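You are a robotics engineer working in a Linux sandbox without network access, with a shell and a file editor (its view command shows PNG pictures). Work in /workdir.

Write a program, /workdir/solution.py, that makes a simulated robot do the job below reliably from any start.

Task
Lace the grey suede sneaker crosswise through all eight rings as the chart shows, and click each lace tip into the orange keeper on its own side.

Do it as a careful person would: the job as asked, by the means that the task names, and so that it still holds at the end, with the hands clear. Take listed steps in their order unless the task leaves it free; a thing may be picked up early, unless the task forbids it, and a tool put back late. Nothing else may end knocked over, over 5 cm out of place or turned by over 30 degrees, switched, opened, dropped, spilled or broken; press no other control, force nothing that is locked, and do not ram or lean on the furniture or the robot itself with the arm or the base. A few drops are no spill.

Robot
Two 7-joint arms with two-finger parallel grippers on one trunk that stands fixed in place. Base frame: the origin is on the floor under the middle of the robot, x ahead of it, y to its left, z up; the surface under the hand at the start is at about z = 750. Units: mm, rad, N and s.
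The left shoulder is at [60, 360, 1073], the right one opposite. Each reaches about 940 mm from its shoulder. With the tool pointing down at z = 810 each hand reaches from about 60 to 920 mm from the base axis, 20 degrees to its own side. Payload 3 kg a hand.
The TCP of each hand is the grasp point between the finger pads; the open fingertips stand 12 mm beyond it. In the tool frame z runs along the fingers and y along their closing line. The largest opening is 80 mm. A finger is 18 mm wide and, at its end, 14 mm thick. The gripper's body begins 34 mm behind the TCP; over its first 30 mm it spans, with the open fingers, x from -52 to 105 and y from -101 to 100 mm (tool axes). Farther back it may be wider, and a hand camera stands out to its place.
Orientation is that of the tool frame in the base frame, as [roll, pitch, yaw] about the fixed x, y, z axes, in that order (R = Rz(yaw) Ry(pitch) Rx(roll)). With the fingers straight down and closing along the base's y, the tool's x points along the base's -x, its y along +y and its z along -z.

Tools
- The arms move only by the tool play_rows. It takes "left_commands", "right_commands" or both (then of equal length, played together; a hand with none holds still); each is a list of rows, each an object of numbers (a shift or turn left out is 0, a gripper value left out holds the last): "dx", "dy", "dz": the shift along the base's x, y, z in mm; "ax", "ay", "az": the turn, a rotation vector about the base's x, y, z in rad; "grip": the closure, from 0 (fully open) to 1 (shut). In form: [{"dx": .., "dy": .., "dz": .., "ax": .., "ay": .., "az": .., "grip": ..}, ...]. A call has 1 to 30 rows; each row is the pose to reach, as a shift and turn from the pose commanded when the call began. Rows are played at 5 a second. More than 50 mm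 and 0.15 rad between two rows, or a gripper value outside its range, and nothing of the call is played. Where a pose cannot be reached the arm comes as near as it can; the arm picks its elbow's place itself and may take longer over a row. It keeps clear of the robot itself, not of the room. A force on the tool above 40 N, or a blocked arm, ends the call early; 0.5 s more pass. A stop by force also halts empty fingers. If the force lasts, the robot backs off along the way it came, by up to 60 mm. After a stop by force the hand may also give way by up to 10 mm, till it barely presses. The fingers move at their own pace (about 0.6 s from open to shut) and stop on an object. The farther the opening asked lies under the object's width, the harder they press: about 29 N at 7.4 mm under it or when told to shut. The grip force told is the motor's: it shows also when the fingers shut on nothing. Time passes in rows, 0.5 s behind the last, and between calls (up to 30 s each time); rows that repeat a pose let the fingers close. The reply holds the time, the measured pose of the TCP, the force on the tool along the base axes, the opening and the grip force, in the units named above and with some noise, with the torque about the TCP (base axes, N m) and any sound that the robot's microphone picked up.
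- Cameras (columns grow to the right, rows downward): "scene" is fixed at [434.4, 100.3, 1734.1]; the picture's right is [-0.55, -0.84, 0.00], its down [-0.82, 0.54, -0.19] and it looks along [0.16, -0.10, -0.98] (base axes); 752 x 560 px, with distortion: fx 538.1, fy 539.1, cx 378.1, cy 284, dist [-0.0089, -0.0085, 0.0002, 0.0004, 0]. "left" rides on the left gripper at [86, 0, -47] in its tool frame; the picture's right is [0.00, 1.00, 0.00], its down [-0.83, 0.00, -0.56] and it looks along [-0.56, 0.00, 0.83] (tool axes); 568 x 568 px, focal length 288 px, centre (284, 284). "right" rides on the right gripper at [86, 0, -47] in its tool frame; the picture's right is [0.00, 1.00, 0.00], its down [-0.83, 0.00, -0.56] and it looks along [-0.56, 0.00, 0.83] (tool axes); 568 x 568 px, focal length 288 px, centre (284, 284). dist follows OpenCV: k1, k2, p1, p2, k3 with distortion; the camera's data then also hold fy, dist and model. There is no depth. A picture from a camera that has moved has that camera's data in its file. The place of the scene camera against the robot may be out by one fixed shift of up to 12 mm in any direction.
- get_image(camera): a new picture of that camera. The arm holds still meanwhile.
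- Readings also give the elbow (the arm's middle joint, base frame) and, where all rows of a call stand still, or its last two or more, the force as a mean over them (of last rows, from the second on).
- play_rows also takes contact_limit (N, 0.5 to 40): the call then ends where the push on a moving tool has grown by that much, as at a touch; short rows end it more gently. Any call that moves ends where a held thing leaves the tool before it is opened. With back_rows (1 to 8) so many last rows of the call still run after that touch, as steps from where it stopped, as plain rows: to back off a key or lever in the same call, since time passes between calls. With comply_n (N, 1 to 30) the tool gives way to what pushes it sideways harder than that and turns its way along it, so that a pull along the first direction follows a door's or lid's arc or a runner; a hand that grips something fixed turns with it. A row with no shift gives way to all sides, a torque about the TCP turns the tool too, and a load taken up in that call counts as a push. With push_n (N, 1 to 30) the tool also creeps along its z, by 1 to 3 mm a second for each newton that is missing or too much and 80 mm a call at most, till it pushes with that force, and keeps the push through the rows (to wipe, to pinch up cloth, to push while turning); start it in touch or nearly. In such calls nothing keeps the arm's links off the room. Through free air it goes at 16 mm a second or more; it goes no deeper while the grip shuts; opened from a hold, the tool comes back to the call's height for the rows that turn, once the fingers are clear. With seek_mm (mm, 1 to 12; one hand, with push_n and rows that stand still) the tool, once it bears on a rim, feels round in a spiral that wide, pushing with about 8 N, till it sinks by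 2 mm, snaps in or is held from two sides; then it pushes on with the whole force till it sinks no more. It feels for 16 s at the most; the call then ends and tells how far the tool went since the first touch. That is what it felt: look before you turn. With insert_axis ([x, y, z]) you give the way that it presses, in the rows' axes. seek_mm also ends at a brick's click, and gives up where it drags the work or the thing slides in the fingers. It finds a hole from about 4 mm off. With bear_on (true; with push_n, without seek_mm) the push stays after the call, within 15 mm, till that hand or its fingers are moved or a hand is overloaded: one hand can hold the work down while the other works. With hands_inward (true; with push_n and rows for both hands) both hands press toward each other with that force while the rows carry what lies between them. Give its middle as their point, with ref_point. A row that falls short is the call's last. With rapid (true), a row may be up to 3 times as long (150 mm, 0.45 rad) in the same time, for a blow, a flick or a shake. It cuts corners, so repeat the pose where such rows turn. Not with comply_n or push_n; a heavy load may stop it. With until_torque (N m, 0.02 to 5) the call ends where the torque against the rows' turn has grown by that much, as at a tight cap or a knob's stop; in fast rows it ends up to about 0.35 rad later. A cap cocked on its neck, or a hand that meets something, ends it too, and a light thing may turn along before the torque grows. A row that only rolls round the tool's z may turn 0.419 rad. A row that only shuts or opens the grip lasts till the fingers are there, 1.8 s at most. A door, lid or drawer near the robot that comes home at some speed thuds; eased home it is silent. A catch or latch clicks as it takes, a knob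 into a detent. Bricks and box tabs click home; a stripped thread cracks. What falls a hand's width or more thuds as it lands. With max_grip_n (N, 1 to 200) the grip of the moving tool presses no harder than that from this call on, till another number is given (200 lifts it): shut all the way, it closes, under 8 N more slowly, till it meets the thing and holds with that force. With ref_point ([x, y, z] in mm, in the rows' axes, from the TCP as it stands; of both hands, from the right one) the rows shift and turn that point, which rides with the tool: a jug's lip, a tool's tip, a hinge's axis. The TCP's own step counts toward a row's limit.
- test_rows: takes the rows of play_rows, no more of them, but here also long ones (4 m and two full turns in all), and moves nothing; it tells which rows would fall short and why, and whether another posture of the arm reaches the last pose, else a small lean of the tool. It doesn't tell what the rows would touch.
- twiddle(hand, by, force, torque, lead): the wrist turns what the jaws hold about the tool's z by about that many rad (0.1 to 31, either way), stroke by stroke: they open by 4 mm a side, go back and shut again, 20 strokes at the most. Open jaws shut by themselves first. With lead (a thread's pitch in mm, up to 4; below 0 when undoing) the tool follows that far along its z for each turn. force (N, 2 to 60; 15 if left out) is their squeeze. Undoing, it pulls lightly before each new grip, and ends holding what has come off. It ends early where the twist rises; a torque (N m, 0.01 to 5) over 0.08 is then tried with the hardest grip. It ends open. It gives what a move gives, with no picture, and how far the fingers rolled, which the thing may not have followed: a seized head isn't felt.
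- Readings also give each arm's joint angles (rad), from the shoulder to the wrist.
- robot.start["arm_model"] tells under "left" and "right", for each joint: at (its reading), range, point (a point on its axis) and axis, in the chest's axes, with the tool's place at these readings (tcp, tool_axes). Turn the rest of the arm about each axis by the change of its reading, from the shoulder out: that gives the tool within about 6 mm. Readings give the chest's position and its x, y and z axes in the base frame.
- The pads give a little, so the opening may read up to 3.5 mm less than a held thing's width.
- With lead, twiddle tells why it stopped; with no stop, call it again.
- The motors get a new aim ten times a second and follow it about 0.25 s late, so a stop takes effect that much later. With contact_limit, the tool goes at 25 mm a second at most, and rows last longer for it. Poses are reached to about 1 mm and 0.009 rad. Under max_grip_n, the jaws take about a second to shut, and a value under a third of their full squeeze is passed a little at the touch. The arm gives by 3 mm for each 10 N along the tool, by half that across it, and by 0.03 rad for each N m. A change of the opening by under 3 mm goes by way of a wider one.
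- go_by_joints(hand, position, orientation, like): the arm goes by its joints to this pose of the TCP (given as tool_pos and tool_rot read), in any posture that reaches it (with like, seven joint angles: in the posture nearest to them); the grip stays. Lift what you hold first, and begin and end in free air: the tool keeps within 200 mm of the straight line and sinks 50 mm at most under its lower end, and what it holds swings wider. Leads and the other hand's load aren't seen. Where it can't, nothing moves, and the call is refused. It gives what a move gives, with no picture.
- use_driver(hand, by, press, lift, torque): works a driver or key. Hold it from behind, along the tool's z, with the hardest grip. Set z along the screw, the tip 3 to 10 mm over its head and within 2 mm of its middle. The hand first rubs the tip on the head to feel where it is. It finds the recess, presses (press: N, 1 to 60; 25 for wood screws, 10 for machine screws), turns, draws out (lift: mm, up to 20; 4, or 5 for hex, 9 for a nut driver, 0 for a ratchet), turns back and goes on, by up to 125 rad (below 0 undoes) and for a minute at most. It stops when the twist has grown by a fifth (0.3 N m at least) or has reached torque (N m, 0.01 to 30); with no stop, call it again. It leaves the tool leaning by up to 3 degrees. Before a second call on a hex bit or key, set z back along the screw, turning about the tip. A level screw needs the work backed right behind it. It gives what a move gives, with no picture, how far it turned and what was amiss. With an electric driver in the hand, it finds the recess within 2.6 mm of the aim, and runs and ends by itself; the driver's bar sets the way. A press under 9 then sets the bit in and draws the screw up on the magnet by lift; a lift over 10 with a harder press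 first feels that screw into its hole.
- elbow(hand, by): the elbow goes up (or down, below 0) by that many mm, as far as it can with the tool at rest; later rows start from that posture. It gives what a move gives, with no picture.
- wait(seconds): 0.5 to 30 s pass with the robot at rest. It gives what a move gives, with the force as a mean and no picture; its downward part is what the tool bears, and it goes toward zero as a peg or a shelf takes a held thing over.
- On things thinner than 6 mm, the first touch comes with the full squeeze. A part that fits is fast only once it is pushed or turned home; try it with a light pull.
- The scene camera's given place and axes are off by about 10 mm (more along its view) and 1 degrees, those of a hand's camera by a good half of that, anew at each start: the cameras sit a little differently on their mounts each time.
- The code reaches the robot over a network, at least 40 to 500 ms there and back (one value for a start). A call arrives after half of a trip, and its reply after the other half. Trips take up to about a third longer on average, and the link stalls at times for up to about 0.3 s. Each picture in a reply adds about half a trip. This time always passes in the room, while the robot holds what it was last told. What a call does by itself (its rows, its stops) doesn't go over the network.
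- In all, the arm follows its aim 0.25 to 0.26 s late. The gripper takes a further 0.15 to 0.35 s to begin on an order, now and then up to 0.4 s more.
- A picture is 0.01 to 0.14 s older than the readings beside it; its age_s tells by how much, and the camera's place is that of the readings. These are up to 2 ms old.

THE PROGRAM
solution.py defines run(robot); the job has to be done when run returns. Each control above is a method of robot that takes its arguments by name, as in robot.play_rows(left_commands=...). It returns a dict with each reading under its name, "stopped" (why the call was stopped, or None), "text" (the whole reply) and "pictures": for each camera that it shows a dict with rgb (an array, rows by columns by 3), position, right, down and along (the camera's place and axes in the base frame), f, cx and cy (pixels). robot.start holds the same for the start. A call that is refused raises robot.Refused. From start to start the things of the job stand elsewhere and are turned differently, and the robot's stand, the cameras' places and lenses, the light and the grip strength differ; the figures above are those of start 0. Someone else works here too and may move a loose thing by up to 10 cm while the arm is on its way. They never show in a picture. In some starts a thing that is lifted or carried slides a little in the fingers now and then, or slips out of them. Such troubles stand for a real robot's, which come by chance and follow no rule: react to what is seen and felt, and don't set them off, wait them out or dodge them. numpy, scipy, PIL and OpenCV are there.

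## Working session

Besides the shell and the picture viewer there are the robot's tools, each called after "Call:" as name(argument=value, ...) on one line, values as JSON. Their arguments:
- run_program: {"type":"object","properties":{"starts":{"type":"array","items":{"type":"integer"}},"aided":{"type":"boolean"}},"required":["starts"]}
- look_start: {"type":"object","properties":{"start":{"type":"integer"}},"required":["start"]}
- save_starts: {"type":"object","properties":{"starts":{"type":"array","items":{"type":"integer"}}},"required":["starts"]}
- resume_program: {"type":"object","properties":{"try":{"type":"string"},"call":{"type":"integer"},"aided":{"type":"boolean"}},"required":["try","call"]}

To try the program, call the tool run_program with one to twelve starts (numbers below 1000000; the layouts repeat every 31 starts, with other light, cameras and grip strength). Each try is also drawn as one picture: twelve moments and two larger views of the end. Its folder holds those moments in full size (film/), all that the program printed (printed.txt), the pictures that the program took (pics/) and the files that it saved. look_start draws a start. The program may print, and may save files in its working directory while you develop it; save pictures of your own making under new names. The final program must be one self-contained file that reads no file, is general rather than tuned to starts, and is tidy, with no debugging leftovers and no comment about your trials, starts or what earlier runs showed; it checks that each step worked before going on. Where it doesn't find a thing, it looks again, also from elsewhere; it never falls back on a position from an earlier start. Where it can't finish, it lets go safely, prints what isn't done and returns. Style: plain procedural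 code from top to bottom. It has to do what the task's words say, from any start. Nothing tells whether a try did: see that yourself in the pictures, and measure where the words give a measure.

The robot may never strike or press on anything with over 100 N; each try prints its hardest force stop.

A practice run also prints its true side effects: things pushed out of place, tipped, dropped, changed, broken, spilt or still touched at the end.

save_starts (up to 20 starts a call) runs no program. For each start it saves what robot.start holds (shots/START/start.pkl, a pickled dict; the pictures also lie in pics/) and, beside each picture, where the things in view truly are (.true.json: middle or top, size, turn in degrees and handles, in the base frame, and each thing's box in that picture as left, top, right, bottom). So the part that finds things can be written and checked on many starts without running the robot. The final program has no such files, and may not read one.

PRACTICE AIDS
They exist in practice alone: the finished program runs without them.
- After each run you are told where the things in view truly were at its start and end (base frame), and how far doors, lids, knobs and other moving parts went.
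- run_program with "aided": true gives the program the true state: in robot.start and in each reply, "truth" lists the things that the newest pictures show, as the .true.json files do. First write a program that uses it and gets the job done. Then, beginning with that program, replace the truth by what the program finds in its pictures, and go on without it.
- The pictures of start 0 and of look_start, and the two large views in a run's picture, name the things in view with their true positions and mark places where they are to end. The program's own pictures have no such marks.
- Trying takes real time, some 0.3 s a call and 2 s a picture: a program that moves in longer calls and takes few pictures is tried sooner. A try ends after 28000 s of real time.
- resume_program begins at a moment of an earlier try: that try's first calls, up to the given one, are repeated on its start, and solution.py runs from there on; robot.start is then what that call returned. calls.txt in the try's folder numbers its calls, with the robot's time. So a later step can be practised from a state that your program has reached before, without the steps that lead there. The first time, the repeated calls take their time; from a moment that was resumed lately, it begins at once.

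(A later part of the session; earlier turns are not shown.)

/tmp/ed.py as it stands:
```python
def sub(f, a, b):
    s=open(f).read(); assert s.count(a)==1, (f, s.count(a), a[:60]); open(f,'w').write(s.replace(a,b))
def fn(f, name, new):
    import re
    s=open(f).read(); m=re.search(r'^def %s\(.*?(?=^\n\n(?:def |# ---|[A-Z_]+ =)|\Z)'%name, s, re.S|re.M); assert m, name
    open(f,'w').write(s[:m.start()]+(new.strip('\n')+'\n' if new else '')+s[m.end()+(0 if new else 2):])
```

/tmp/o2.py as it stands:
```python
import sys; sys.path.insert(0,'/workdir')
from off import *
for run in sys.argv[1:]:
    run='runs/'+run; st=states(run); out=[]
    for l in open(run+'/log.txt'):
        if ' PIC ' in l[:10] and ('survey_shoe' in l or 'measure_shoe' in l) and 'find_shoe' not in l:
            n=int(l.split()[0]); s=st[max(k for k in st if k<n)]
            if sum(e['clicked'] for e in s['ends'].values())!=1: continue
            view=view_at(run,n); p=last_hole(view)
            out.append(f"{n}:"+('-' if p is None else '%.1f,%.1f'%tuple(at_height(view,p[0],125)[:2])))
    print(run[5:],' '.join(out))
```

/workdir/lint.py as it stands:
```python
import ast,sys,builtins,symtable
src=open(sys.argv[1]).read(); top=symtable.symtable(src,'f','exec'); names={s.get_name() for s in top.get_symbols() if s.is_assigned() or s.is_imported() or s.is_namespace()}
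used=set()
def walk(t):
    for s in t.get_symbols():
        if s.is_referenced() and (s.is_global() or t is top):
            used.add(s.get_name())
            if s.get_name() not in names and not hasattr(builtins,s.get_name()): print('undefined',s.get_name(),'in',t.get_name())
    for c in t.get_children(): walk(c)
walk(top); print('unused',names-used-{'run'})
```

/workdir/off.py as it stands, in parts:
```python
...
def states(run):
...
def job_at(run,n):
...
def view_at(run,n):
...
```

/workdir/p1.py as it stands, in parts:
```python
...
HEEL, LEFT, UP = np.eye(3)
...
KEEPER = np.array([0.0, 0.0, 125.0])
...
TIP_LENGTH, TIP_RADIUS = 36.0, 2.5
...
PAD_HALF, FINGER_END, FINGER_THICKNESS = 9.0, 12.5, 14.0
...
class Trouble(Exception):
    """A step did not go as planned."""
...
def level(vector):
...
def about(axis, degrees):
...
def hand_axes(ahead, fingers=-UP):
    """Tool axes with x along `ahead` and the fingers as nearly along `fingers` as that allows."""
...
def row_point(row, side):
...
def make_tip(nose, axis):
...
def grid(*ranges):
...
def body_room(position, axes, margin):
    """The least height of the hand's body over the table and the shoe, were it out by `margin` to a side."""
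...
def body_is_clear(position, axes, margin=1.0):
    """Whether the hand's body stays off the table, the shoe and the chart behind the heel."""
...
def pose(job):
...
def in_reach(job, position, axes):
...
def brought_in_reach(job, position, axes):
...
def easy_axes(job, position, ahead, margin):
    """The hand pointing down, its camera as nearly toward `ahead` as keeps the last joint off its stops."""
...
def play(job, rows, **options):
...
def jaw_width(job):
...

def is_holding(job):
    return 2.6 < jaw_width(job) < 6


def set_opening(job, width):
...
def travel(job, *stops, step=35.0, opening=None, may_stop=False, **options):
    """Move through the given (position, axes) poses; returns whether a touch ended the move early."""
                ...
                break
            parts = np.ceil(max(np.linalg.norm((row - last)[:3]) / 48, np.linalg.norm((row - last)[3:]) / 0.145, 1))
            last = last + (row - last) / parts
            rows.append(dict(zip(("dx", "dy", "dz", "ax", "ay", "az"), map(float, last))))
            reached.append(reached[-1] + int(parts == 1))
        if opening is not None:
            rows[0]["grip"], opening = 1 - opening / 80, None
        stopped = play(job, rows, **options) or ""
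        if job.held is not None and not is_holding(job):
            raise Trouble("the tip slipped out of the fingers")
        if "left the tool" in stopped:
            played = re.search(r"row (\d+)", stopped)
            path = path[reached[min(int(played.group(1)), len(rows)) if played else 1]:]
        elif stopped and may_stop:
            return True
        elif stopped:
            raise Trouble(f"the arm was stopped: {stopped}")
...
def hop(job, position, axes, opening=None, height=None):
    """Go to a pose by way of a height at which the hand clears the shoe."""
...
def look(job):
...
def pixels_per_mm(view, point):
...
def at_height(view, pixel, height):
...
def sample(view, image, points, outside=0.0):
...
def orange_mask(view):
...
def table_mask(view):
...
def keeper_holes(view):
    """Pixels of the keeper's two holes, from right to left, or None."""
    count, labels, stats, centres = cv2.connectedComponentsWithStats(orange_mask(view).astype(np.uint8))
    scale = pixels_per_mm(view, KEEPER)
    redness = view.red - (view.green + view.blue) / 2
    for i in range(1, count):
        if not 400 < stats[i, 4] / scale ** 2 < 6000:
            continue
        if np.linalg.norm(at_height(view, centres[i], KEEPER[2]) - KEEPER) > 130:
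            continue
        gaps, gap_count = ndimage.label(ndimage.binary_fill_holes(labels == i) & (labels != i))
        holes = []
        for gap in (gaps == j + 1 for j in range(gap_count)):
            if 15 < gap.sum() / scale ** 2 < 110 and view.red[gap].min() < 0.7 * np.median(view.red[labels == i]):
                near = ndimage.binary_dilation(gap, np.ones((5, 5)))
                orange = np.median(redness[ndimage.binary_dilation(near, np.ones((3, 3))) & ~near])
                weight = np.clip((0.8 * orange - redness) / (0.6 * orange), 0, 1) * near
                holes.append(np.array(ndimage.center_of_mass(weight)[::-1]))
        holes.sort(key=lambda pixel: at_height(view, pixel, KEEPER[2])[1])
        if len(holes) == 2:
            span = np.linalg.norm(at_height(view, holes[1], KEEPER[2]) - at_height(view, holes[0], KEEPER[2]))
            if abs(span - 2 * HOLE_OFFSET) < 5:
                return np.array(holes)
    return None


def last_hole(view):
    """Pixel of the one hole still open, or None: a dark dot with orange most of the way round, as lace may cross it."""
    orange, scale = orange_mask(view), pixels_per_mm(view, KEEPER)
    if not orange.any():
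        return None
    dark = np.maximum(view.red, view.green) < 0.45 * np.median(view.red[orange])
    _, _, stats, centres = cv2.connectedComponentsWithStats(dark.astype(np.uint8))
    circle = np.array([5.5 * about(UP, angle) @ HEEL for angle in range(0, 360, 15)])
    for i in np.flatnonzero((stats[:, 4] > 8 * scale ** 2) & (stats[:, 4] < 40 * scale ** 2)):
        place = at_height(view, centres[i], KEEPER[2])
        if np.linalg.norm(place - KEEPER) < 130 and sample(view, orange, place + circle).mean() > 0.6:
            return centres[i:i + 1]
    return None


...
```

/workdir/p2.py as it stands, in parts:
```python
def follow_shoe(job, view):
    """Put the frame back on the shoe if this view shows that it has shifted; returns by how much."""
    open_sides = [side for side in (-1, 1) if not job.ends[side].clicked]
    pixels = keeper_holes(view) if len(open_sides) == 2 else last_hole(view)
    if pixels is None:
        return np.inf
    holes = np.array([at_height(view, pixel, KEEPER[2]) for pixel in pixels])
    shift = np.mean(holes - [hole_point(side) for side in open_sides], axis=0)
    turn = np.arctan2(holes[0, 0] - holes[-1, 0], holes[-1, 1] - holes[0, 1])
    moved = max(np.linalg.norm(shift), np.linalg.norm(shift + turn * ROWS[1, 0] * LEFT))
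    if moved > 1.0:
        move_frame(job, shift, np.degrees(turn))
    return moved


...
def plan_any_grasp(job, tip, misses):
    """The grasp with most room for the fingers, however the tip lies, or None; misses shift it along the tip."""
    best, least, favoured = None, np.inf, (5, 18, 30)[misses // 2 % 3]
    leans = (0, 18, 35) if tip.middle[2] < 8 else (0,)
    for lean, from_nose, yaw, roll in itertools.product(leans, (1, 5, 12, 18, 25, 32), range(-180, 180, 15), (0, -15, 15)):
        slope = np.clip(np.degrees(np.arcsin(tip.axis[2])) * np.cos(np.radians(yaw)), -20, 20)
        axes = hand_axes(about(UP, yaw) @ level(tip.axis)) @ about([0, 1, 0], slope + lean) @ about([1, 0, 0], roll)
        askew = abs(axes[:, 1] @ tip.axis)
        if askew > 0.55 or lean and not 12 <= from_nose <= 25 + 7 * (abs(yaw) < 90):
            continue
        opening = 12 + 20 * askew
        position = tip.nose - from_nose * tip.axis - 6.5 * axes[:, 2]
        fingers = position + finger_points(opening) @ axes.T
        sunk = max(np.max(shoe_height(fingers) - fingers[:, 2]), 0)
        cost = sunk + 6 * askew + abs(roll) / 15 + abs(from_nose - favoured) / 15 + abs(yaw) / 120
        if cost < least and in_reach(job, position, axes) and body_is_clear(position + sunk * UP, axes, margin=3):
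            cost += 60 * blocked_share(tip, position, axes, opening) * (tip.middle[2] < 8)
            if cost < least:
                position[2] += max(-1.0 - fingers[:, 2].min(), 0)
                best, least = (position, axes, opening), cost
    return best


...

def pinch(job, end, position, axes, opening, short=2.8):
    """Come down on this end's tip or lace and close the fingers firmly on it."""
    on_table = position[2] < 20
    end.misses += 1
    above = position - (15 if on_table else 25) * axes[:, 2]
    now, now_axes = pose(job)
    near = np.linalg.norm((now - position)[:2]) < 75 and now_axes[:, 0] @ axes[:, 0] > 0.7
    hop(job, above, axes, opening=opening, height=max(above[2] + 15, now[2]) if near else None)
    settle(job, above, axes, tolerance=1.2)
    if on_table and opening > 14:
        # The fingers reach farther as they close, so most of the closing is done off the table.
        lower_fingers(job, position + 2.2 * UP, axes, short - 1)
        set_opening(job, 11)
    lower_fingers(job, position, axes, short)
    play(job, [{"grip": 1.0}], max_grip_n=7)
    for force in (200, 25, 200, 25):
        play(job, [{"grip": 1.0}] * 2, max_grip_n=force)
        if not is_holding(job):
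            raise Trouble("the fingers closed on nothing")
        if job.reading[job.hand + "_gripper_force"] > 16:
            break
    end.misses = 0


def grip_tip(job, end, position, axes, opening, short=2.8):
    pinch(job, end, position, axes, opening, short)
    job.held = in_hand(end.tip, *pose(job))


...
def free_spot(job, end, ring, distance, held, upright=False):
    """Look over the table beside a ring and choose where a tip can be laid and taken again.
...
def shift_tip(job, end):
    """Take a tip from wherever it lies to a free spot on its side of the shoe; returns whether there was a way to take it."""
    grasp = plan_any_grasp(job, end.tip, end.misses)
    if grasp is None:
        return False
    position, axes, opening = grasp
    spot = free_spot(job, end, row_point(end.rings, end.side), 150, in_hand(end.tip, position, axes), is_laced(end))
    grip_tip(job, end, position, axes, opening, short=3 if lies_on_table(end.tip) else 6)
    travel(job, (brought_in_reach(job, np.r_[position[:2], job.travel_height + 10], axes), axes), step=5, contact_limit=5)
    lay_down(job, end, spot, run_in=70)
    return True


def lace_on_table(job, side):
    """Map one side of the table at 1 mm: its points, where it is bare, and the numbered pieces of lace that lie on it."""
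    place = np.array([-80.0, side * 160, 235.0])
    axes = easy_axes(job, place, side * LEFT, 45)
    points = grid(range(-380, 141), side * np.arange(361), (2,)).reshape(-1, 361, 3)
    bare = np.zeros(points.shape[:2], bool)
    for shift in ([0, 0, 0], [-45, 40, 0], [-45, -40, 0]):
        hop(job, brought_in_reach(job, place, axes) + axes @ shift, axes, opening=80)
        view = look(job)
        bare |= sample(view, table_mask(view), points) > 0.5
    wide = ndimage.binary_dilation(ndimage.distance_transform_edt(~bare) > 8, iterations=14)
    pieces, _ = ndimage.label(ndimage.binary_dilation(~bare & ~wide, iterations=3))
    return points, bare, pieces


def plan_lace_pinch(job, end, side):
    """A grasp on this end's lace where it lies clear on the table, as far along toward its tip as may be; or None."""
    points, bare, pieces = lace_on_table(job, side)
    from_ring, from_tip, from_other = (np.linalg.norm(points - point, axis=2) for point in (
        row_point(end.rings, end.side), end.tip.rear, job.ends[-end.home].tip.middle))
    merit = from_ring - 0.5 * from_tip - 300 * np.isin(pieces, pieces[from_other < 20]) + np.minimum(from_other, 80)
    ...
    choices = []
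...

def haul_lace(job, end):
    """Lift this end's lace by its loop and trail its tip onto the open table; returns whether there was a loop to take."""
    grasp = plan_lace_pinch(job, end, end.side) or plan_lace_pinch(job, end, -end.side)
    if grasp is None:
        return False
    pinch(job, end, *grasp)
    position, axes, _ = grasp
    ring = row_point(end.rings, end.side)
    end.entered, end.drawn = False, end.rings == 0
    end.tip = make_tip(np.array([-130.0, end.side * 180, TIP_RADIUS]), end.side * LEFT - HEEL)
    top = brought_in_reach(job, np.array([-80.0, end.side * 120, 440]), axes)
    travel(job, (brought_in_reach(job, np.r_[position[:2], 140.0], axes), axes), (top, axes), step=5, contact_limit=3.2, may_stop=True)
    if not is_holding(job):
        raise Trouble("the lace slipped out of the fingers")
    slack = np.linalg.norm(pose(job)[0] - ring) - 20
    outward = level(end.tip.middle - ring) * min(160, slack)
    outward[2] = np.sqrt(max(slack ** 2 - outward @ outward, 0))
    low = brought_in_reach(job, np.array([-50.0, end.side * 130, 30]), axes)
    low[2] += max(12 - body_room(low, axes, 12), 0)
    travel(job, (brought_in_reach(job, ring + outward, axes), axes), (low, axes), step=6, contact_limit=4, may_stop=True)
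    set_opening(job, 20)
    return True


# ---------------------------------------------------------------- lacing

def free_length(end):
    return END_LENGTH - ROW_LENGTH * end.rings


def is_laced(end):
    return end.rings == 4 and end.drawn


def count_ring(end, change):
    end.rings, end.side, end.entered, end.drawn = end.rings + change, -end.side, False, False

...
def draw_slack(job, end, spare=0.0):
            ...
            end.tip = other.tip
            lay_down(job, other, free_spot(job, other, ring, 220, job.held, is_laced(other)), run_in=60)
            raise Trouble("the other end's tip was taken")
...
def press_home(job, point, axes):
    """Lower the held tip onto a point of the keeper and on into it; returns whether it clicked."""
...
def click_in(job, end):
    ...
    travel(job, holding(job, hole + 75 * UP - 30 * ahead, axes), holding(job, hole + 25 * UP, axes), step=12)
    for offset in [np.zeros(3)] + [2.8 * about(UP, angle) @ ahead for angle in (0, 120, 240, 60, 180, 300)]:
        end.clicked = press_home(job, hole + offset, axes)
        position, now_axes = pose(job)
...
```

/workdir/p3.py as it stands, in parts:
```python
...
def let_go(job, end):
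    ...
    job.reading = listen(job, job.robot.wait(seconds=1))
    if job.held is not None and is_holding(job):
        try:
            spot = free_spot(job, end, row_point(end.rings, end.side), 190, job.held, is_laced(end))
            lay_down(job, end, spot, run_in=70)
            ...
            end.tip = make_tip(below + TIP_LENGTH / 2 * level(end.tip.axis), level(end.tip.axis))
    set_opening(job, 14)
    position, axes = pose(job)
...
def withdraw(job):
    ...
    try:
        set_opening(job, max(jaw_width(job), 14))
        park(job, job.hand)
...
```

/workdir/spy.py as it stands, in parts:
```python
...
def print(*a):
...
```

View /tmp/m.png

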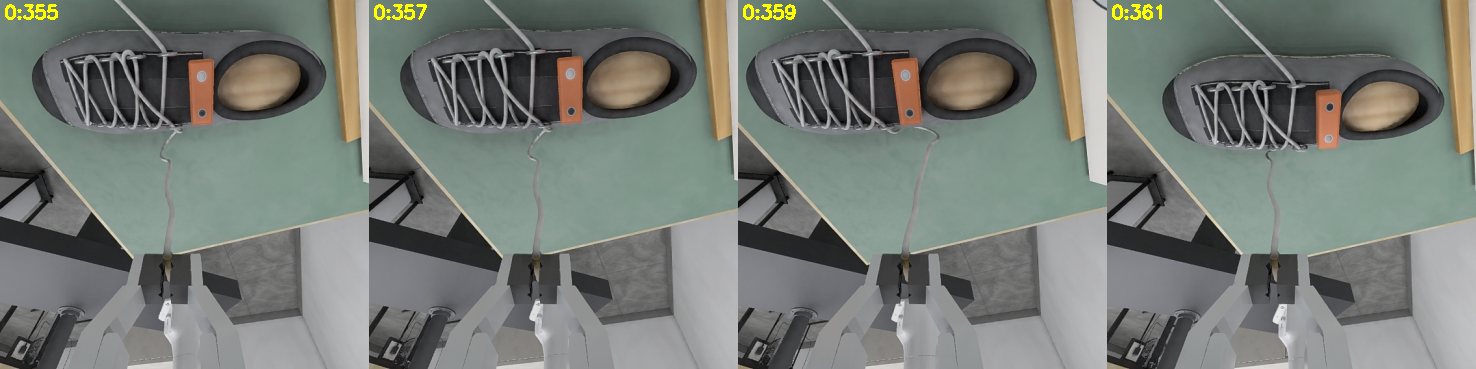

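```bash
cd /workdir && cp p1.py /tmp/p1_before.py && cat > /tmp/e.py <<'E'
exec(open('/tmp/ed.py').read())
sub('p1.py',"view.red[gap].min() < 0.7 * np.median(view.red[labels == i]):","redness[gap].min() < 0.3 * np.median(redness[labels == i]):")
fn('p1.py','last_hole','''
def last_hole(view, side):
    """Pixel of the one hole still open, or None: a dark or shining dot with orange most of the way round, as lace may cross it."""
    orange, scale = orange_mask(view), pixels_per_mm(view, KEEPER)
    if not orange.any():
        return None
    circle = np.array([5.5 * about(UP, angle) @ HEEL for angle in range(0, 360, 15)])
    outside = grid((-6, 0, 6), (side * 24,), (0,))
    dark = np.maximum(view.red, view.green) < 0.45 * np.median(view.red[orange])
    for mask, least, most in ((dark, 8, 40), (~orange, 27, 70)):
        _, _, stats, centres = cv2.connectedComponentsWithStats(mask.astype(np.uint8), connectivity=4)
        for i in np.flatnonzero((stats[:, 4] > least * scale ** 2) & (stats[:, 4] < most * scale ** 2)):
            place = at_height(view, centres[i], KEEPER[2])
            ringed = sample(view, orange, place + circle).mean() > 0.6 and sample(view, orange, place + outside).mean() < 0.3
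            if ringed and np.linalg.norm(place - KEEPER) < 130:
                return centres[i:i + 1]
    return None
''')
sub('p2.py','else last_hole(view)','else last_hole(view, *open_sides)')
sub('p2.py','''    for offset in [np.zeros(3)] + [2.8 * about(UP, angle) @ ahead for angle in (0, 120, 240, 60, 180, 300)]:
        end.clicked = press_home(job, hole + offset, axes)''','''    for offset in [np.zeros(3)] + [2.8 * about(UP, angle) @ ahead for angle in (180, 60, 300, 120, 240, 0)]:
        end.clicked = press_home(job, hole + offset - 0.8 * ahead, axes)''')
# lace pinch
sub('p1.py','''def is_holding(job):
    return 2.6 < jaw_width(job) < 6
''','''def holds_tip(job):
    return 2.6 < jaw_width(job) < 6


def holds_lace(job):
    return 0.7 < jaw_width(job) < 6
''')
sub('p1.py','not is_holding(job)','not holds_tip(job)')
sub('p3.py','and is_holding(job)','and holds_tip(job)')
sub('p2.py','''    for force in (200, 25, 200, 25):
        play(job, [{"grip": 1.0}] * 2, max_grip_n=force)
        if not is_holding(job):
            raise Trouble("the fingers closed on nothing")
''','''    for force in (200, 25, 200, 25) if holds is holds_tip else (18,):
        play(job, [{"grip": 1.0}] * 2, max_grip_n=force)
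        if not holds(job):
            raise Trouble("the fingers did not close on what they came for")
''')
sub('p2.py','def pinch(job, end, position, axes, opening, short=2.8):','def pinch(job, end, holds, position, axes, opening, short=2.8):')
sub('p2.py','    pinch(job, end, position, axes, opening, short)','    pinch(job, end, holds_tip, position, axes, opening, short)')
sub('p2.py','    pinch(job, end, *grasp)','    pinch(job, end, holds_lace, *grasp)')
sub('p2.py','    if not is_holding(job):\n        raise Trouble("the lace slipped','    if not holds_lace(job):\n        raise Trouble("the lace slipped')
fn('p2.py','plan_lace_pinch','''
def share_map(mask, window):
    """For each place, how much of a window round it is covered by the mask."""
    return cv2.filter2D(mask.astype(np.float32), -1, window / window.sum())


def plan_lace_pinch(job, end, side):
    """A grasp on this end's lace where it lies clear on the table, as far along toward its tip as may be; or None."""
    points, bare, pieces = lace_on_table(job, side)
    from_ring, from_tip, from_other = (np.linalg.norm(points - point, axis=2) for point in (
        row_point(end.rings, end.side), end.tip.rear, job.ends[-end.home].tip.middle))
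    others = np.isin(pieces, pieces[from_other < 20])
    merit = from_ring - 0.5 * from_tip - 300 * others + np.minimum(from_other, 80)
    window = grid(range(-32, 33), side * np.arange(-32, 33), (0,)).reshape(65, 65, 3)
    choices = []
    for angle, skew in itertools.product(range(0, 180, 10), (0, 20, -20, 35, -35)):
        lace, hand = window @ about(UP, angle), window @ about(UP, angle + skew)
        opening = 16 + 0.35 * abs(skew)
        strip = (abs(lace[..., 0]) < 10) & (abs(lace[..., 1]) < 1)
        beside = (abs(hand[..., 0]) < 12) & (abs(hand[..., 1]) < opening / 2 + 15) & (abs(lace[..., 1]) > 5)
        fits = (share_map(~bare, strip) > 0.85) & (share_map(bare, beside) > 0.98) & ~(others & (side != end.side))
        choices += [(merit[i, j] - abs(skew) / 2, points[i, j], angle + skew, opening) for i, j in np.argwhere(fits)[::4]]
    grasps = []
    for _, point, yaw, opening in sorted(choices, key=lambda choice: -choice[0]):
        position, outward = np.r_[point[:2], FINGER_END - 1], side * np.sign(np.sin(np.radians(yaw)) + 1e-6)
        for axes in (hand_axes(way * about(UP, yaw) @ HEEL) for way in (outward, -outward)):
            new = all(np.linalg.norm(position - grasp[0]) > 40 for grasp in grasps)
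            if new and len(grasps) < 3 and in_reach(job, position, axes) and body_is_clear(position, axes, margin=6):
                grasps.append((position, axes, opening))
    return grasps[end.misses // 2 % len(grasps)] if grasps else None
''')
sub('p2.py',"if cost < least and in_reach(job, position, axes) and body_is_clear(position + sunk * UP, axes, margin=3):",
 "if sunk < 14 and cost < least and in_reach(job, position, axes) and body_is_clear(position + sunk * UP, axes, margin=3):")
sub('p3.py','set_opening(job, max(jaw_width(job), 14))','set_opening(job, 14)')
E
python3 /tmp/e.py; cat p1.py p2.py p3.py > /tmp/all.py; python3 lint.py /tmp/all.py
sed -i 's/p=last_hole(view)/p=last_hole(view,1)/' /tmp/o2.py; python3 /tmp/o2.py 022_start{7,9,12,3} 020_start{0,17} 026_start0 027_start9 | cut -c1-330
cat > /tmp/o3.py <<'E'
import sys; sys.path.insert(0,'/workdir')
from off import *
old={}; exec(open('/tmp/p1_before.py').read(),old)
same=0
for run in sys.argv[1:]:
    run='runs/'+run; st=states(run)
    for l in open(run+'/log.txt'):
        if ' PIC ' in l[:10] and ('survey_shoe' in l or 'view_keeper' in l):
            n=int(l.split()[0]); s=st[max(k for k in st if k<n)]
            if any(e['clicked'] for e in s['ends'].values()): continue
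            view=view_at(run,n); a,b=old['keeper_holes'](view),keeper_holes(view)
            if (a is None)!=(b is None) or a is not None and abs(a-b).max()>0.01: print(run,n,l.split()[2],a is not None,b is not None)
            elif a is None and 'find_shoe' not in l: print('none',run,n,l.split()[2])
            else: same+=1
print(same)
E
python3 /tmp/o3.py 022_start{0,7,9,12,3,25} 020_start{0,17} 026_start0 019_start21
```

```text
unused set()
022_start7 629:0.2,13.1 631:0.4,13.2 633:0.5,13.3 644:0.4,13.5 646:0.5,13.0 648:0.4,13.2 652:2.5,17.7 654:2.3,17.6 656:2.6,17.8 660:2.6,17.8 662:-0.0,12.7 673:0.0,13.0 675:-0.1,12.8 686:-0.2,12.8 697:-0.1,12.9 699:-0.2,12.9 701:0.0,12.7 705:2.5,17.7 707:-0.2,12.6 709:0.2,12.8
022_start9 607:0.4,13.2 609:0.3,13.1 611:0.3,13.0 613:0.4,13.1 634:0.2,12.8 636:0.4,13.0 638:0.3,12.9 666:1.3,13.5 674:-0.1,13.1 682:-0.1,13.3
022_start12 620:0.1,12.7
022_start3 610:0.0,12.9
020_start0 543:-0.1,12.9
020_start17 594:-0.1,13.0
026_start0 397:-0.1,12.5
027_start9 34:0.4,12.9 74:0.3,13.1 101:0.3,13.0 141:0.4,13.0 175:0.1,12.7 214:-0.5,12.3 245:-0.3,12.2
runs/022_start0 17 view_keeper<calibrate False True
runs/022_start9 17 view_keeper<calibrate False True
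runs/020_start0 17 view_keeper<calibrate False True
runs/020_start0 511 survey_shoe<click_in False True
runs/020_start0 513 survey_shoe<click_in False True
runs/020_start0 515 survey_shoe<click_in False True
runs/026_start0 355 survey_shoe<click_in False True
runs/026_start0 357 survey_shoe<click_in False True
runs/026_start0 359 survey_shoe<click_in False True
169
```

```bash
cd /workdir && python3 mk2.py 022_start0:306 022_start9:632 022_start25:326 022_start7:616
```

```text
(no output)
```

Call:
resume_program(try="022_start9", call=632, aided=true)

```text
start 9: the program ran to its end; ended at 1632 s after 263 calls; force stops 0; side effects: none; picture: runs/028_start9/film.png
truly, at the start (base frame, mm): white shoelace middle [793.0, 112.0, 757.0]; brass lace tip middle [716.0, 186.0, 753.0], turned -127.0 degrees; white shoelace middle [645.0, -84.0, 757.0]; brass lace tip middle [552.0, -29.0, 753.0], turned -127.0 degrees; grey suede sneaker middle [711.0, 20.0, 812.0], turned -127.0 degrees
truly, at the end (base frame, mm): white shoelace middle [742.0, 61.0, 803.0]; brass lace tip middle [804.0, 104.0, 753.0], turned 78.0 degrees; white shoelace middle [699.0, 7.0, 835.0]; brass lace tip middle [743.0, -18.0, 883.0], turned -116.0 degrees
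truly, parts that move: brown card box lid flap turns from 90 (shut) to 0 (open) degrees: 0 at the start, 0 to 0 on the way, 0 at the end; brown card box left lid wing turns from 90 (shut) to 0 (open) degrees: 0 at the start, 0 to 0 on the way, 0 at the end; brown card box lid turns from 90 (shut) to 0 (open) degrees: 0 at the start, 0 to 0 on the way, 0 at the end; brown card box right lid wing turns from 90 (shut) to 0 (open) degrees: 0 at the start, 0 to 0 on the way, 0 at the end; brown card box left back ear turns from 90 (shut) to 0 (open) degrees: 0 at the start, 0 to 0 on the way, 0 at the end
[(4, False), (4, True)]
calls 263 cpu 30
```

Call:
resume_program(try="022_start0", call=306, aided=true)

```text
start 0: the program ran to its end; ended at 1617 s after 604 calls; force stops 0; side effects: none; picture: runs/029_start0/film.png
truly, at the start (base frame, mm): white shoelace middle [752.0, 16.0, 757.0]; brass lace tip middle [714.0, 116.0, 753.0], turned -153.0 degrees; white shoelace middle [534.0, -96.0, 757.0]; brass lace tip middle [474.0, -7.0, 753.0], turned -153.0 degrees; grey suede sneaker middle [639.0, -31.0, 812.0], turned -153.0 degrees; lacing chart middle [812.0, -266.0, 892.0], turned -125.0 degrees
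truly, at the end (base frame, mm): white shoelace middle [662.0, 35.0, 806.0]; brass lace tip middle [775.0, 239.0, 753.0], turned -28.0 degrees; white shoelace middle [504.0, -98.0, 760.0]; brass lace tip middle [477.0, -110.0, 753.0], turned -50.0 degrees
truly, parts that move: brown card box lid flap turns from 90 (shut) to 0 (open) degrees: 0 at the start, 0 to 0 on the way, 0 at the end; brown card box lid turns from 90 (shut) to 0 (open) degrees: 0 at the start, 0 to 0 on the way, 0 at the end; brown card box right lid wing turns from 90 (shut) to 0 (open) degrees: 0 at the start, 0 to 0 on the way, 0 at the end; brown card box left lid wing turns from 90 (shut) to 0 (open) degrees: 0 at the start, 0 to 0 on the way, 0 at the end; brown card box right back ear turns from 90 (shut) to 0 (open) degrees: 0 at the start, 0 to 0 on the way, 0 at the end; brown card box back wall turns from 90 (shut) to 0 (open) degrees: -0 at the start, -0 to -0 on the way, -0 at the end; brown card box left back ear turns from 90 (shut) to 0 (open) degrees: 0 at the start, 0 to 0 on the way, 0 at the end; brown card box right side turns from 90 (shut) to 0 (open) degrees: 0 at the start, 0 to 0 on the way, 0 at the end
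[(4, False), (0, False)]
calls 604 cpu 31
```

Call:
resume_program(try="022_start25", call=326, aided=true)

```text
start 25: the program ran to its end; ended at 1953 s after 562 calls; force stops 0; side effects: none; picture: runs/030_start25/film.png
truly, at the start (base frame, mm): white shoelace middle [807.0, -174.0, 757.0]; brass lace tip middle [777.0, -71.0, 753.0], turned -157.0 degrees; white shoelace middle [581.0, -270.0, 757.0]; brass lace tip middle [528.0, -177.0, 753.0], turned -157.0 degrees; grey suede sneaker middle [690.0, -213.0, 812.0], turned -157.0 degrees
truly, at the end (base frame, mm): white shoelace middle [726.0, -190.0, 803.0]; brass lace tip middle [755.0, -189.0, 753.0], turned 79.0 degrees; white shoelace middle [678.0, -231.0, 828.0]; brass lace tip middle [699.0, -260.0, 883.0], turned 97.0 degrees
truly, parts that move: brown card box lid flap turns from 90 (shut) to 0 (open) degrees: 0 at the start, 0 to 0 on the way, 0 at the end; brown card box lid turns from 90 (shut) to 0 (open) degrees: 0 at the start, 0 to 0 on the way, 0 at the end; brown card box left lid wing turns from 90 (shut) to 0 (open) degrees: 0 at the start, 0 to 0 on the way, 0 at the end; brown card box right lid wing turns from 90 (shut) to 0 (open) degrees: 0 at the start, 0 to 0 on the way, 0 at the end; brown card box right back ear turns from 90 (shut) to 0 (open) degrees: 0 at the start, 0 to 0 on the way, 0 at the end; brown card box back wall turns from 90 (shut) to 0 (open) degrees: -0 at the start, -0 to -0 on the way, -0 at the end; brown card box left back ear turns from 90 (shut) to 0 (open) degrees: 0 at the start, 0 to 0 on the way, 0 at the end
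[(4, False), (4, True)]
calls 562 cpu 26
```

```bash
cd /workdir && python3 ev.py 028_start9 029_start0 030_start25
```

```text
== 028_start9
26:A4(-47,53) HAUL 44:haul_l!(-97,115,311) 84:A4(-43,132) SHIFT **92:the fingers did not close on what they came for.** 106:A4(-34,126) HAUL SHIFT 125:lower_!(-35,126,16) 127:lower_!(-34,126,16) **129:the fingers did not close on what they came for.** 143:A4(-29,126) SHIFT 151:lower_!(-28,125,16) **151:something is in the way of the fingers.** 165:A4(-28,125) HAUL SHIFT 185:lower_!(-27,123,16) **185:something is in the way of the fingers.** 199:A4(-24,126) SHIFT 204:lower_!(-26,112,16) **204:something is in the way of the fingers.** 218:A4(-24,125) HAUL SHIFT 238:lower_!(-21,107,16) **238:something is in the way of the fingers.** 252:A4(-18,125) SHIFT 256:lower_!(-25,108,16) **256:something is in the way of the fingers.** **263:Not done: the left end is through 4 of its 4 rings**
== 029_start0
B0r HAUL 28:haul_l!(-70,-124,389) 40:B0(-75,-141) SHIFT 45:lower_!(-93,-124,18) **47:the fingers did not close on what they came for.** shoe4.2 63:B0(-78,-136) HAUL 80:haul_l!(-37,-148,271) shoe2.6 124:B0(-80,-134) SHIFT 131:lower_!(-113,-140,17) 133:lower_!(-112,-141,17) **133:something is in the way of the fingers.** 145:B0(-78,-136) HAUL 155:lower_!(-116,-186,16) **155:something is in the way of the fingers.** 166:B0(-78,-136) SHIFT 173:lower_!(-103,-138,17) **173:something is in the way of the fingers.** 189:B0(-78,-126) HAUL 205:haul_l!(-85,-113,176) shoe5.3 239:B0(119,-124) HAUL **252:a lace tip lies where the hand cannot take it.** 262:B0(119,-124) HAUL **275:a lace tip lies where the hand cannot take it.** 285:B0(119,-124) HAUL 302:haul_l!(-58,-116,260) shoe5.6 406:NOTIP HAUL 426:haul_l!(-79,-122,432) shoe2.7 524:NOTIP HAUL 540:haul_l!(-64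,-146,220) shoe5.1 587:B0(-88,-146) SHIFT 595:lower_!(-84,-162,16) **597:the fingers did not close on what they came for.** **604:Not done: the left end is through 4 of its 4 rings** **604:Not done: the right end is through 0 of its 4 ring**
== 030_start25
13:B1(-110,198) SHIFT 37:B1(-291,100) B1r 95:B2(-72,-158) B2r 145:B3(-50,153) B3r 198:B4(-25,-160) 226:B4(-122,-246) 244:snap 258:A4(-292,228) SHIFT 274:lay_do!(-230,113,21) 297:A4(-226,84) SHIFT 301:lower_!(-219,67,17) **301:something is in the way of the fingers.** 317:A4(-227,80) HAUL 332:haul_l!(-91,71,426) 354:A4(-84,134) SHIFT **358:something is in the way of the fingers.** 374:A4(-78,139) HAUL 389:haul_l!(-73,90,336) 400:A4(-81,125) SHIFT **409:the fingers did not close on what they came for.** 425:A4(-79,129) HAUL 441:haul_l!(-75,106,269) 469:A4(-47,64) HAUL **483:a lace tip lies where the hand cannot take it.** shoe2.8 493:A4(-45,62) HAUL **507:a lace tip lies where the hand cannot take it.** 517:A4(-46,61) HAUL **531:a lace tip lies where the hand cannot take it.** 541:A4(-46,62) HAUL **555:a lace tip lies where the hand cannot take it.** **562:Not done: the left end is through 4 of its 4 rings**
```

```bash
cd /workdir && python3 mp.py 4 0.65 - 028:9:84 028:9:143 028:9:252 029:0:40 029:0:124 029:0:239 029:0:587 030:25:297 030:25:354 030:25:400 030:25:469 030:25:258; python3 brief.py 028_start9 42 50 f | cut -c1-100;  python3 brief.py 029_start0 26 34 f | cut -c1-100
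```

```text
42 t1248 haul_lace<<genexpr><free_tip p [-93.5 115.5 160.2] az 70 F [0.5 -0.7 -0.2] w 2.5 g 15.2
43 t1254 haul_lace<<genexpr><free_tip p [-98. 113.6 306.1] az 70 F [-0.4 -0.1 0.1] w 2.5 g 14.9
44 t1256 haul_lace<<genexpr><free_tip p [-96.6 114.8 311.4] az 70 F [-0.2 -0.6 -1.5] w 2.5 g 15.0 ST
45 t1263 haul_lace<<genexpr><free_tip p [-86.9 147.8 159.7] az 70 F [0.9 -0.1 -1.1] w 2.5 g 15.3
46 t1270 haul_lace<<genexpr><free_tip p [-51. 129.8 28.7] az 70 F [0. -0.2 0.7] w 2.5 g 15.2
47 t1271 set_opening<haul_lace<<genexpr> p [-51.1 129.9 28.6] az 70 F [0.3 1. 0.2] w 20.6 g 0.0
48 t1276 tips_near p [-76.6 171.2 100.5] az 135 F [0.4 0.7 -0.9] w 30.6 g 0.1
49 PIC [([-71 150 3] 90) ([-0 -9 133] 0)]
50 t1277 tips_near p [-122.7 128.8 99.4] az 135 F [1. 0.4 -0.9] w 30.6 g 0.0
26 t576 haul_lace<<genexpr><free_tip p [-24.1 -143.7 159.9] az 140 F [0.6 0.5 0.2] w 2.4 g 15.9
27 t583 haul_lace<<genexpr><free_tip p [-52.8 -132.7 304.] az 140 F [0.2 0.4 -0.4] w 2.1 g 17.0
28 t588 haul_lace<<genexpr><free_tip p [-70.3 -124.5 389.2] az 140 F [-0.6 1.2 0.1] w 2.1 g 17.4 STO
29 t595 haul_lace<<genexpr><free_tip p [-95.3 -169.7 260.7] az 140 F [0. -0.6 -1.2] w 2.1 g 17.1
30 t603 haul_lace<<genexpr><free_tip p [-55.6 -134.6 91.6] az 140 F [0.6 0.4 0.3] w 2.1 g 17.7
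31 t605 haul_lace<<genexpr><free_tip p [-49.6 -128.9 71.2] az 140 F [-0.3 0.5 0.3] w 2.1 g 17.2
32 t606 set_opening<haul_lace<<genexpr> p [-49.6 -129. 71.2] az 140 F [0.3 0.5 0.] w 20.1 g 0.1
33 t610 tips_near p [-79.5 -173. 98.4] az -135 F [0.3 0.3 -0.9] w 30.1 g 0.0
34 PIC [([-218 241 3] 90) ([-90 -129 3] 90)]
```

View /tmp/m.png

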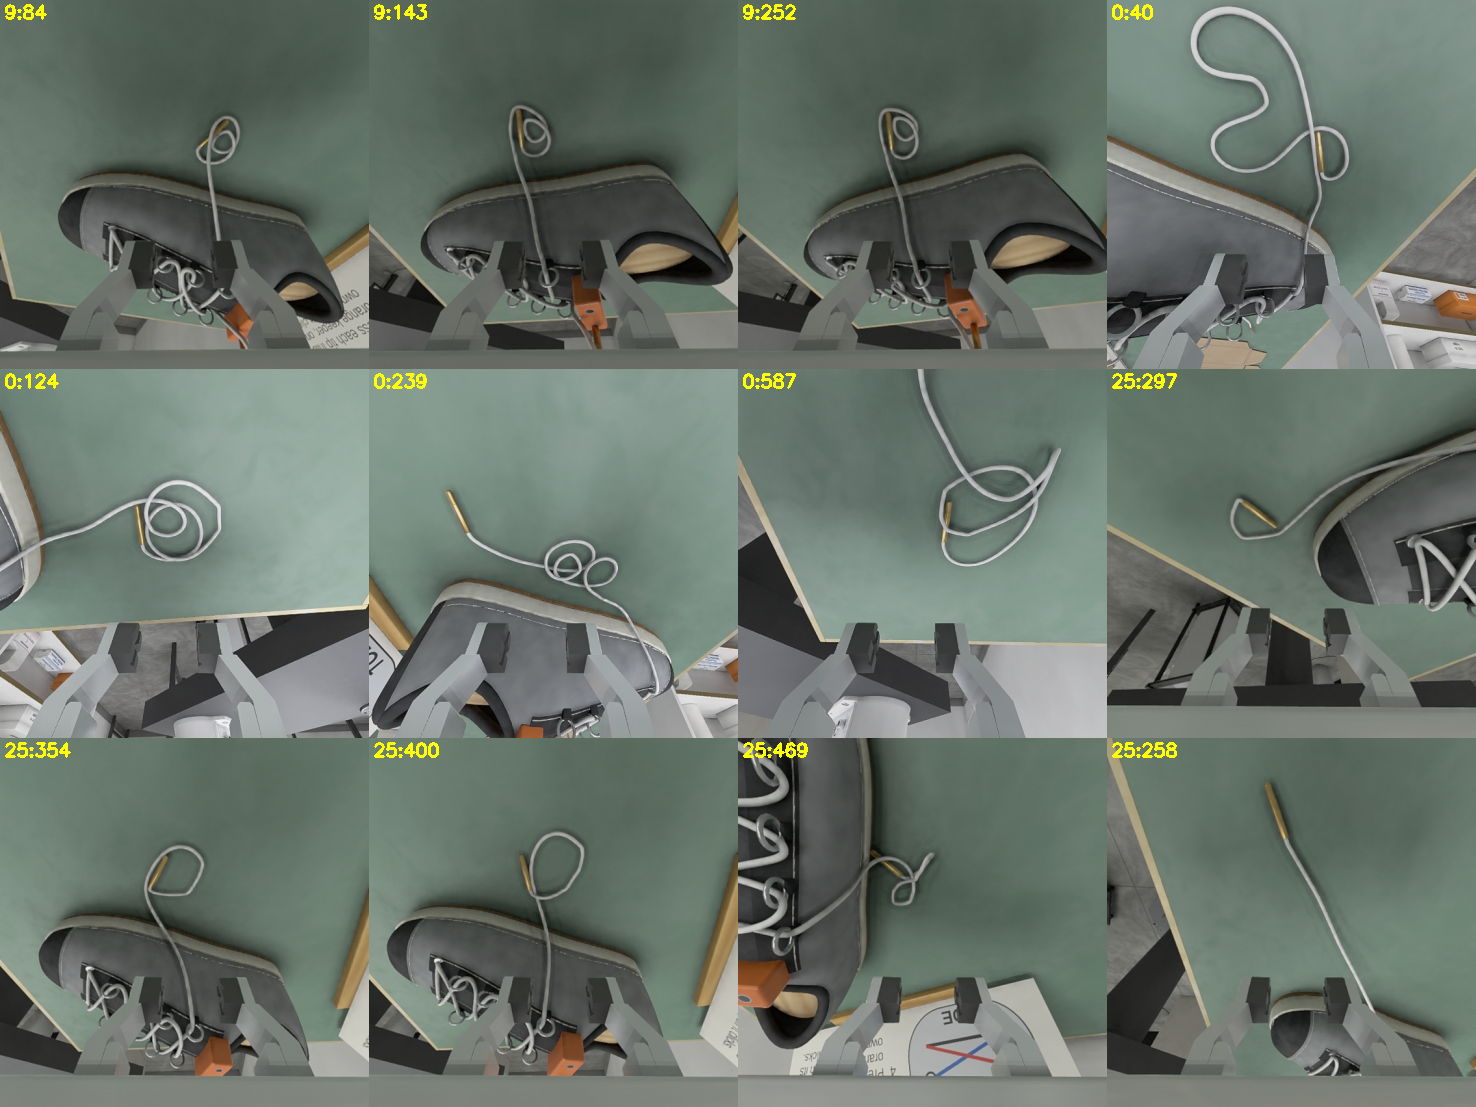

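```bash
cd /workdir && cat > /tmp/e.py <<'E'
exec(open('/tmp/ed.py').read())
fn('p2.py','lace_on_table','''
def lace_on_table(job, side):
    """Map one side of the table at 1 mm: its points, where it is bare, and where lace lies on it."""
    place = np.array([-80.0, side * 160, 235.0])
    axes = easy_axes(job, place, side * LEFT, 45)
    points = grid(range(-380, 161), side * np.arange(361), (2,)).reshape(-1, 361, 3)
    bare = np.zeros(points.shape[:2], bool)
    for shift in ([0, 0, 0], [-45, 40, 0], [-45, -40, 0]):
        hop(job, brought_in_reach(job, place, axes) + axes @ shift, axes, opening=80)
        view = look(job)
        bare |= sample(view, table_mask(view), points) > 0.5
    wide = ndimage.distance_transform_edt(ndimage.distance_transform_edt(~bare) < 12) < 17
    return points, bare, ~bare & ~wide
''')
fn('p2.py','share_map','''
def area_map(mask, window):
    """For each place, the area of the mask within a window round it."""
    return cv2.filter2D(mask.astype(np.float32), -1, window.astype(np.float32))
''')
fn('p2.py','plan_lace_pinch','''
def plan_lace_pinch(job, end, side):
    """A grasp on this end's lace where it lies on the table, or None: best on one strand, far along toward its tip."""
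    points, bare, lace = lace_on_table(job, side)
    from_ring, from_tip, from_other = (np.linalg.norm(points - point, axis=2) for point in (
        row_point(end.rings, end.side), end.tip.rear, job.ends[-end.home].tip.middle))
    pieces, _ = ndimage.label(ndimage.binary_dilation(lace, iterations=5))
    others = ndimage.binary_dilation(lace & np.isin(pieces, pieces[from_other < 20]), iterations=30)
    merit = from_ring - 0.6 * from_tip - 300 * others + np.minimum(from_other, 80)
    window = grid(range(-52, 53), side * np.arange(-52, 53), (0,)).reshape(105, 105, 3)
    choices = []
    for yaw, opening in itertools.product(range(0, 180, 15), (16, 26, 44, 66)):
        along, across, _ = (window @ about(UP, yaw)).transpose(2, 0, 1)
        under_fingers = (abs(along) < 12) & (abs(abs(across) - opening / 2 - 6) < 10)
        front, back = (area_map(lace, (abs(along - edge) < 2) & (abs(across) < opening / 2 - 4)) for edge in (7, -7))
        fits = (np.minimum(front, back) > 8) & (area_map(~bare, under_fingers) < 6) & ~(others & (side != end.side))
        choices += [(merit[i, j] - opening - front[i, j] - back[i, j], points[i, j], yaw, opening)
                    for i, j in 3 * np.argwhere(fits[::3, ::3])]
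    grasps = []
    for _, point, yaw, opening in sorted(choices, key=lambda choice: -choice[0]):
        position = np.r_[point[:2], FINGER_END - 1]
        for axes in (hand_axes(way * about(UP, yaw) @ HEEL) for way in (side, -side)):
            new = len(grasps) < 3 and all(np.linalg.norm(position - grasp[0]) > 40 for grasp in grasps)
            if new and in_reach(job, position, axes) and body_is_clear(position, axes, margin=6):
                grasps.append((position, axes, opening))
    return grasps[end.misses // 2 % len(grasps)] if grasps else None


def heap_place(nose):
    """Where slack lace can fall beside the shoe, well away from a tip laid with its nose at this point."""
    across = max(abs(nose[1]) - 135, 100)
    along = np.sqrt(max(135 ** 2 - (abs(nose[1]) - across) ** 2, 0))
    return np.array([nose[0] + np.copysign(along, -100 - nose[0]), np.copysign(across, nose[1]), 0.0])
''')
fn('p2.py','haul_lace','''
def haul_lace(job, end):
    """Lift this end's lace until the tip hangs, let the tip down first and trail the rest away from it.

    Returns whether there was any lace to take.
    """
    grasp = plan_lace_pinch(job, end, end.side) or plan_lace_pinch(job, end, -end.side)
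    if grasp is None:
        return False
    position, axes, _ = grasp
    ring, behind = row_point(end.rings, end.side), free_length(end)

    def over(point, height):
        place = np.r_[point[:2], height]
        place = brought_in_reach(job, ring + (place - ring) * min(1, behind / np.linalg.norm(place - ring)), axes)
        return place + max(10 - body_room(place, axes, 12), 0) * UP, axes

    spot = free_spot(job, end, ring, 140, make_tip(np.array([33.0, 0, 10]), HEEL))
    pinch(job, end, holds_lace, *grasp)
    end.tip, end.entered, end.drawn = spot, False, end.rings == 0
    top = over(heap_place(spot.nose), min(ring[2] + behind - 20, 520))
    travel(job, over(position, 140), top, step=5, contact_limit=3.2, may_stop=True)
    if not holds_lace(job):
        raise Trouble("the lace slipped out of the fingers")
    position, _ = pose(job)
    behind = np.linalg.norm(position - ring) - 10
    hanging = free_length(end) + TIP_LENGTH - behind
    landing, _ = over(spot.nose, hanging)
    trail = min(hanging, 135)
    away = landing + trail * level(heap_place(landing) - landing)
    stops = [over(position, min(position[2], hanging + 40)), (landing, axes), over(away, max(landing[2] - 0.8 * trail, 25)), over(away, 25)]
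    travel(job, *stops, step=6, contact_limit=4, may_stop=True)
    end.tip = make_tip(np.r_[landing[:2], TIP_RADIUS], level(landing - away))
    set_opening(job, 20)
    return True
''')
sub('p1.py','return 0.7 < jaw_width(job) < 6','return 0.7 < jaw_width(job) < 16')
sub('p2.py','''def count_ring(''','''def resting_distance(end):
    """How far from its ring a tip is laid aside; a short end lies almost straight."""
    return free_length(end) - 60 if is_laced(end) else 170


def count_ring(''')
sub('p2.py','row_point(end.rings, end.side), 150, in_hand','row_point(end.rings, end.side), resting_distance(end), in_hand')
sub('p2.py','free_spot(job, other, ring, 220,','free_spot(job, other, ring, resting_distance(other),')
sub('p3.py','row_point(end.rings, end.side), 190,','row_point(end.rings, end.side), resting_distance(end),')
E
python3 /tmp/e.py; cat p1.py p2.py p3.py > /tmp/all.py; python3 lint.py /tmp/all.py
cat > /tmp/l2.py <<'E'
import sys,time; sys.path.insert(0,'/workdir')
import off
from off import *
ims=[]
for run,k,home in (('028_start9',0,1),('028_start9',3,1),('029_start0',0,-1),('029_start0',3,-1),('030_start25',3,1),('030_start25',9,1)):
    run='runs/'+run
    ns=[int(l.split()[0]) for l in open(run+'/log.txt') if ' PIC lace' in l][k:k+3]
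    job=job_at(run,ns[0]); vs=[view_at(run,n) for n in ns]; end=job.ends[home]
    off.look=lambda job: vs.pop(0); off.hop=lambda *a,**k:None
    keep={}
    lot=off.lace_on_table
    def l2(job,side):
        keep['m']=lot(job,side); return keep['m']
    off.lace_on_table=l2
    t=time.time(); g=off.plan_lace_pinch(job,end,end.side); off.lace_on_table=lot
    pts,bare,lace=keep['m']; im=np.dstack([~bare*120+lace*135]*3).astype(np.uint8)
    if g:
        for sgn in (1,-1):
            q=g[0]+np.array([[a,sgn*b,0] for a,b in((-9,g[2]/2),(9,g[2]/2),(9,g[2]/2+14),(-9,g[2]/2+14))])@g[1].T
            cv2.polylines(im,[np.c_[abs(q[:,1]),q[:,0]+380].astype(np.int32)],True,(0,0,255))
    print(run,ns[0],g and (g[0],g[2]),'%.1f'%(time.time()-t)); ims.append(im[100:480,20:270])
cv2.imwrite('/tmp/m.png',np.hstack(ims))
E
python3 /tmp/l2.py
```

```text
unused set()
runs/028_start9 28 (array([-95. , 108. ,  11.5]), 16) 1.6
runs/028_start9 108 (array([-41. , 126. ,  11.5]), 66) 1.1
runs/029_start0 12 (array([  -8. , -153. ,   11.5]), 26) 1.6
runs/029_start0 65 (array([ -11. , -171. ,   11.5]), 16) 1.3
runs/030_start25 376 (array([-50. , 123. ,  11.5]), 16) 1.2
runs/030_start25 472 None 1.2
```

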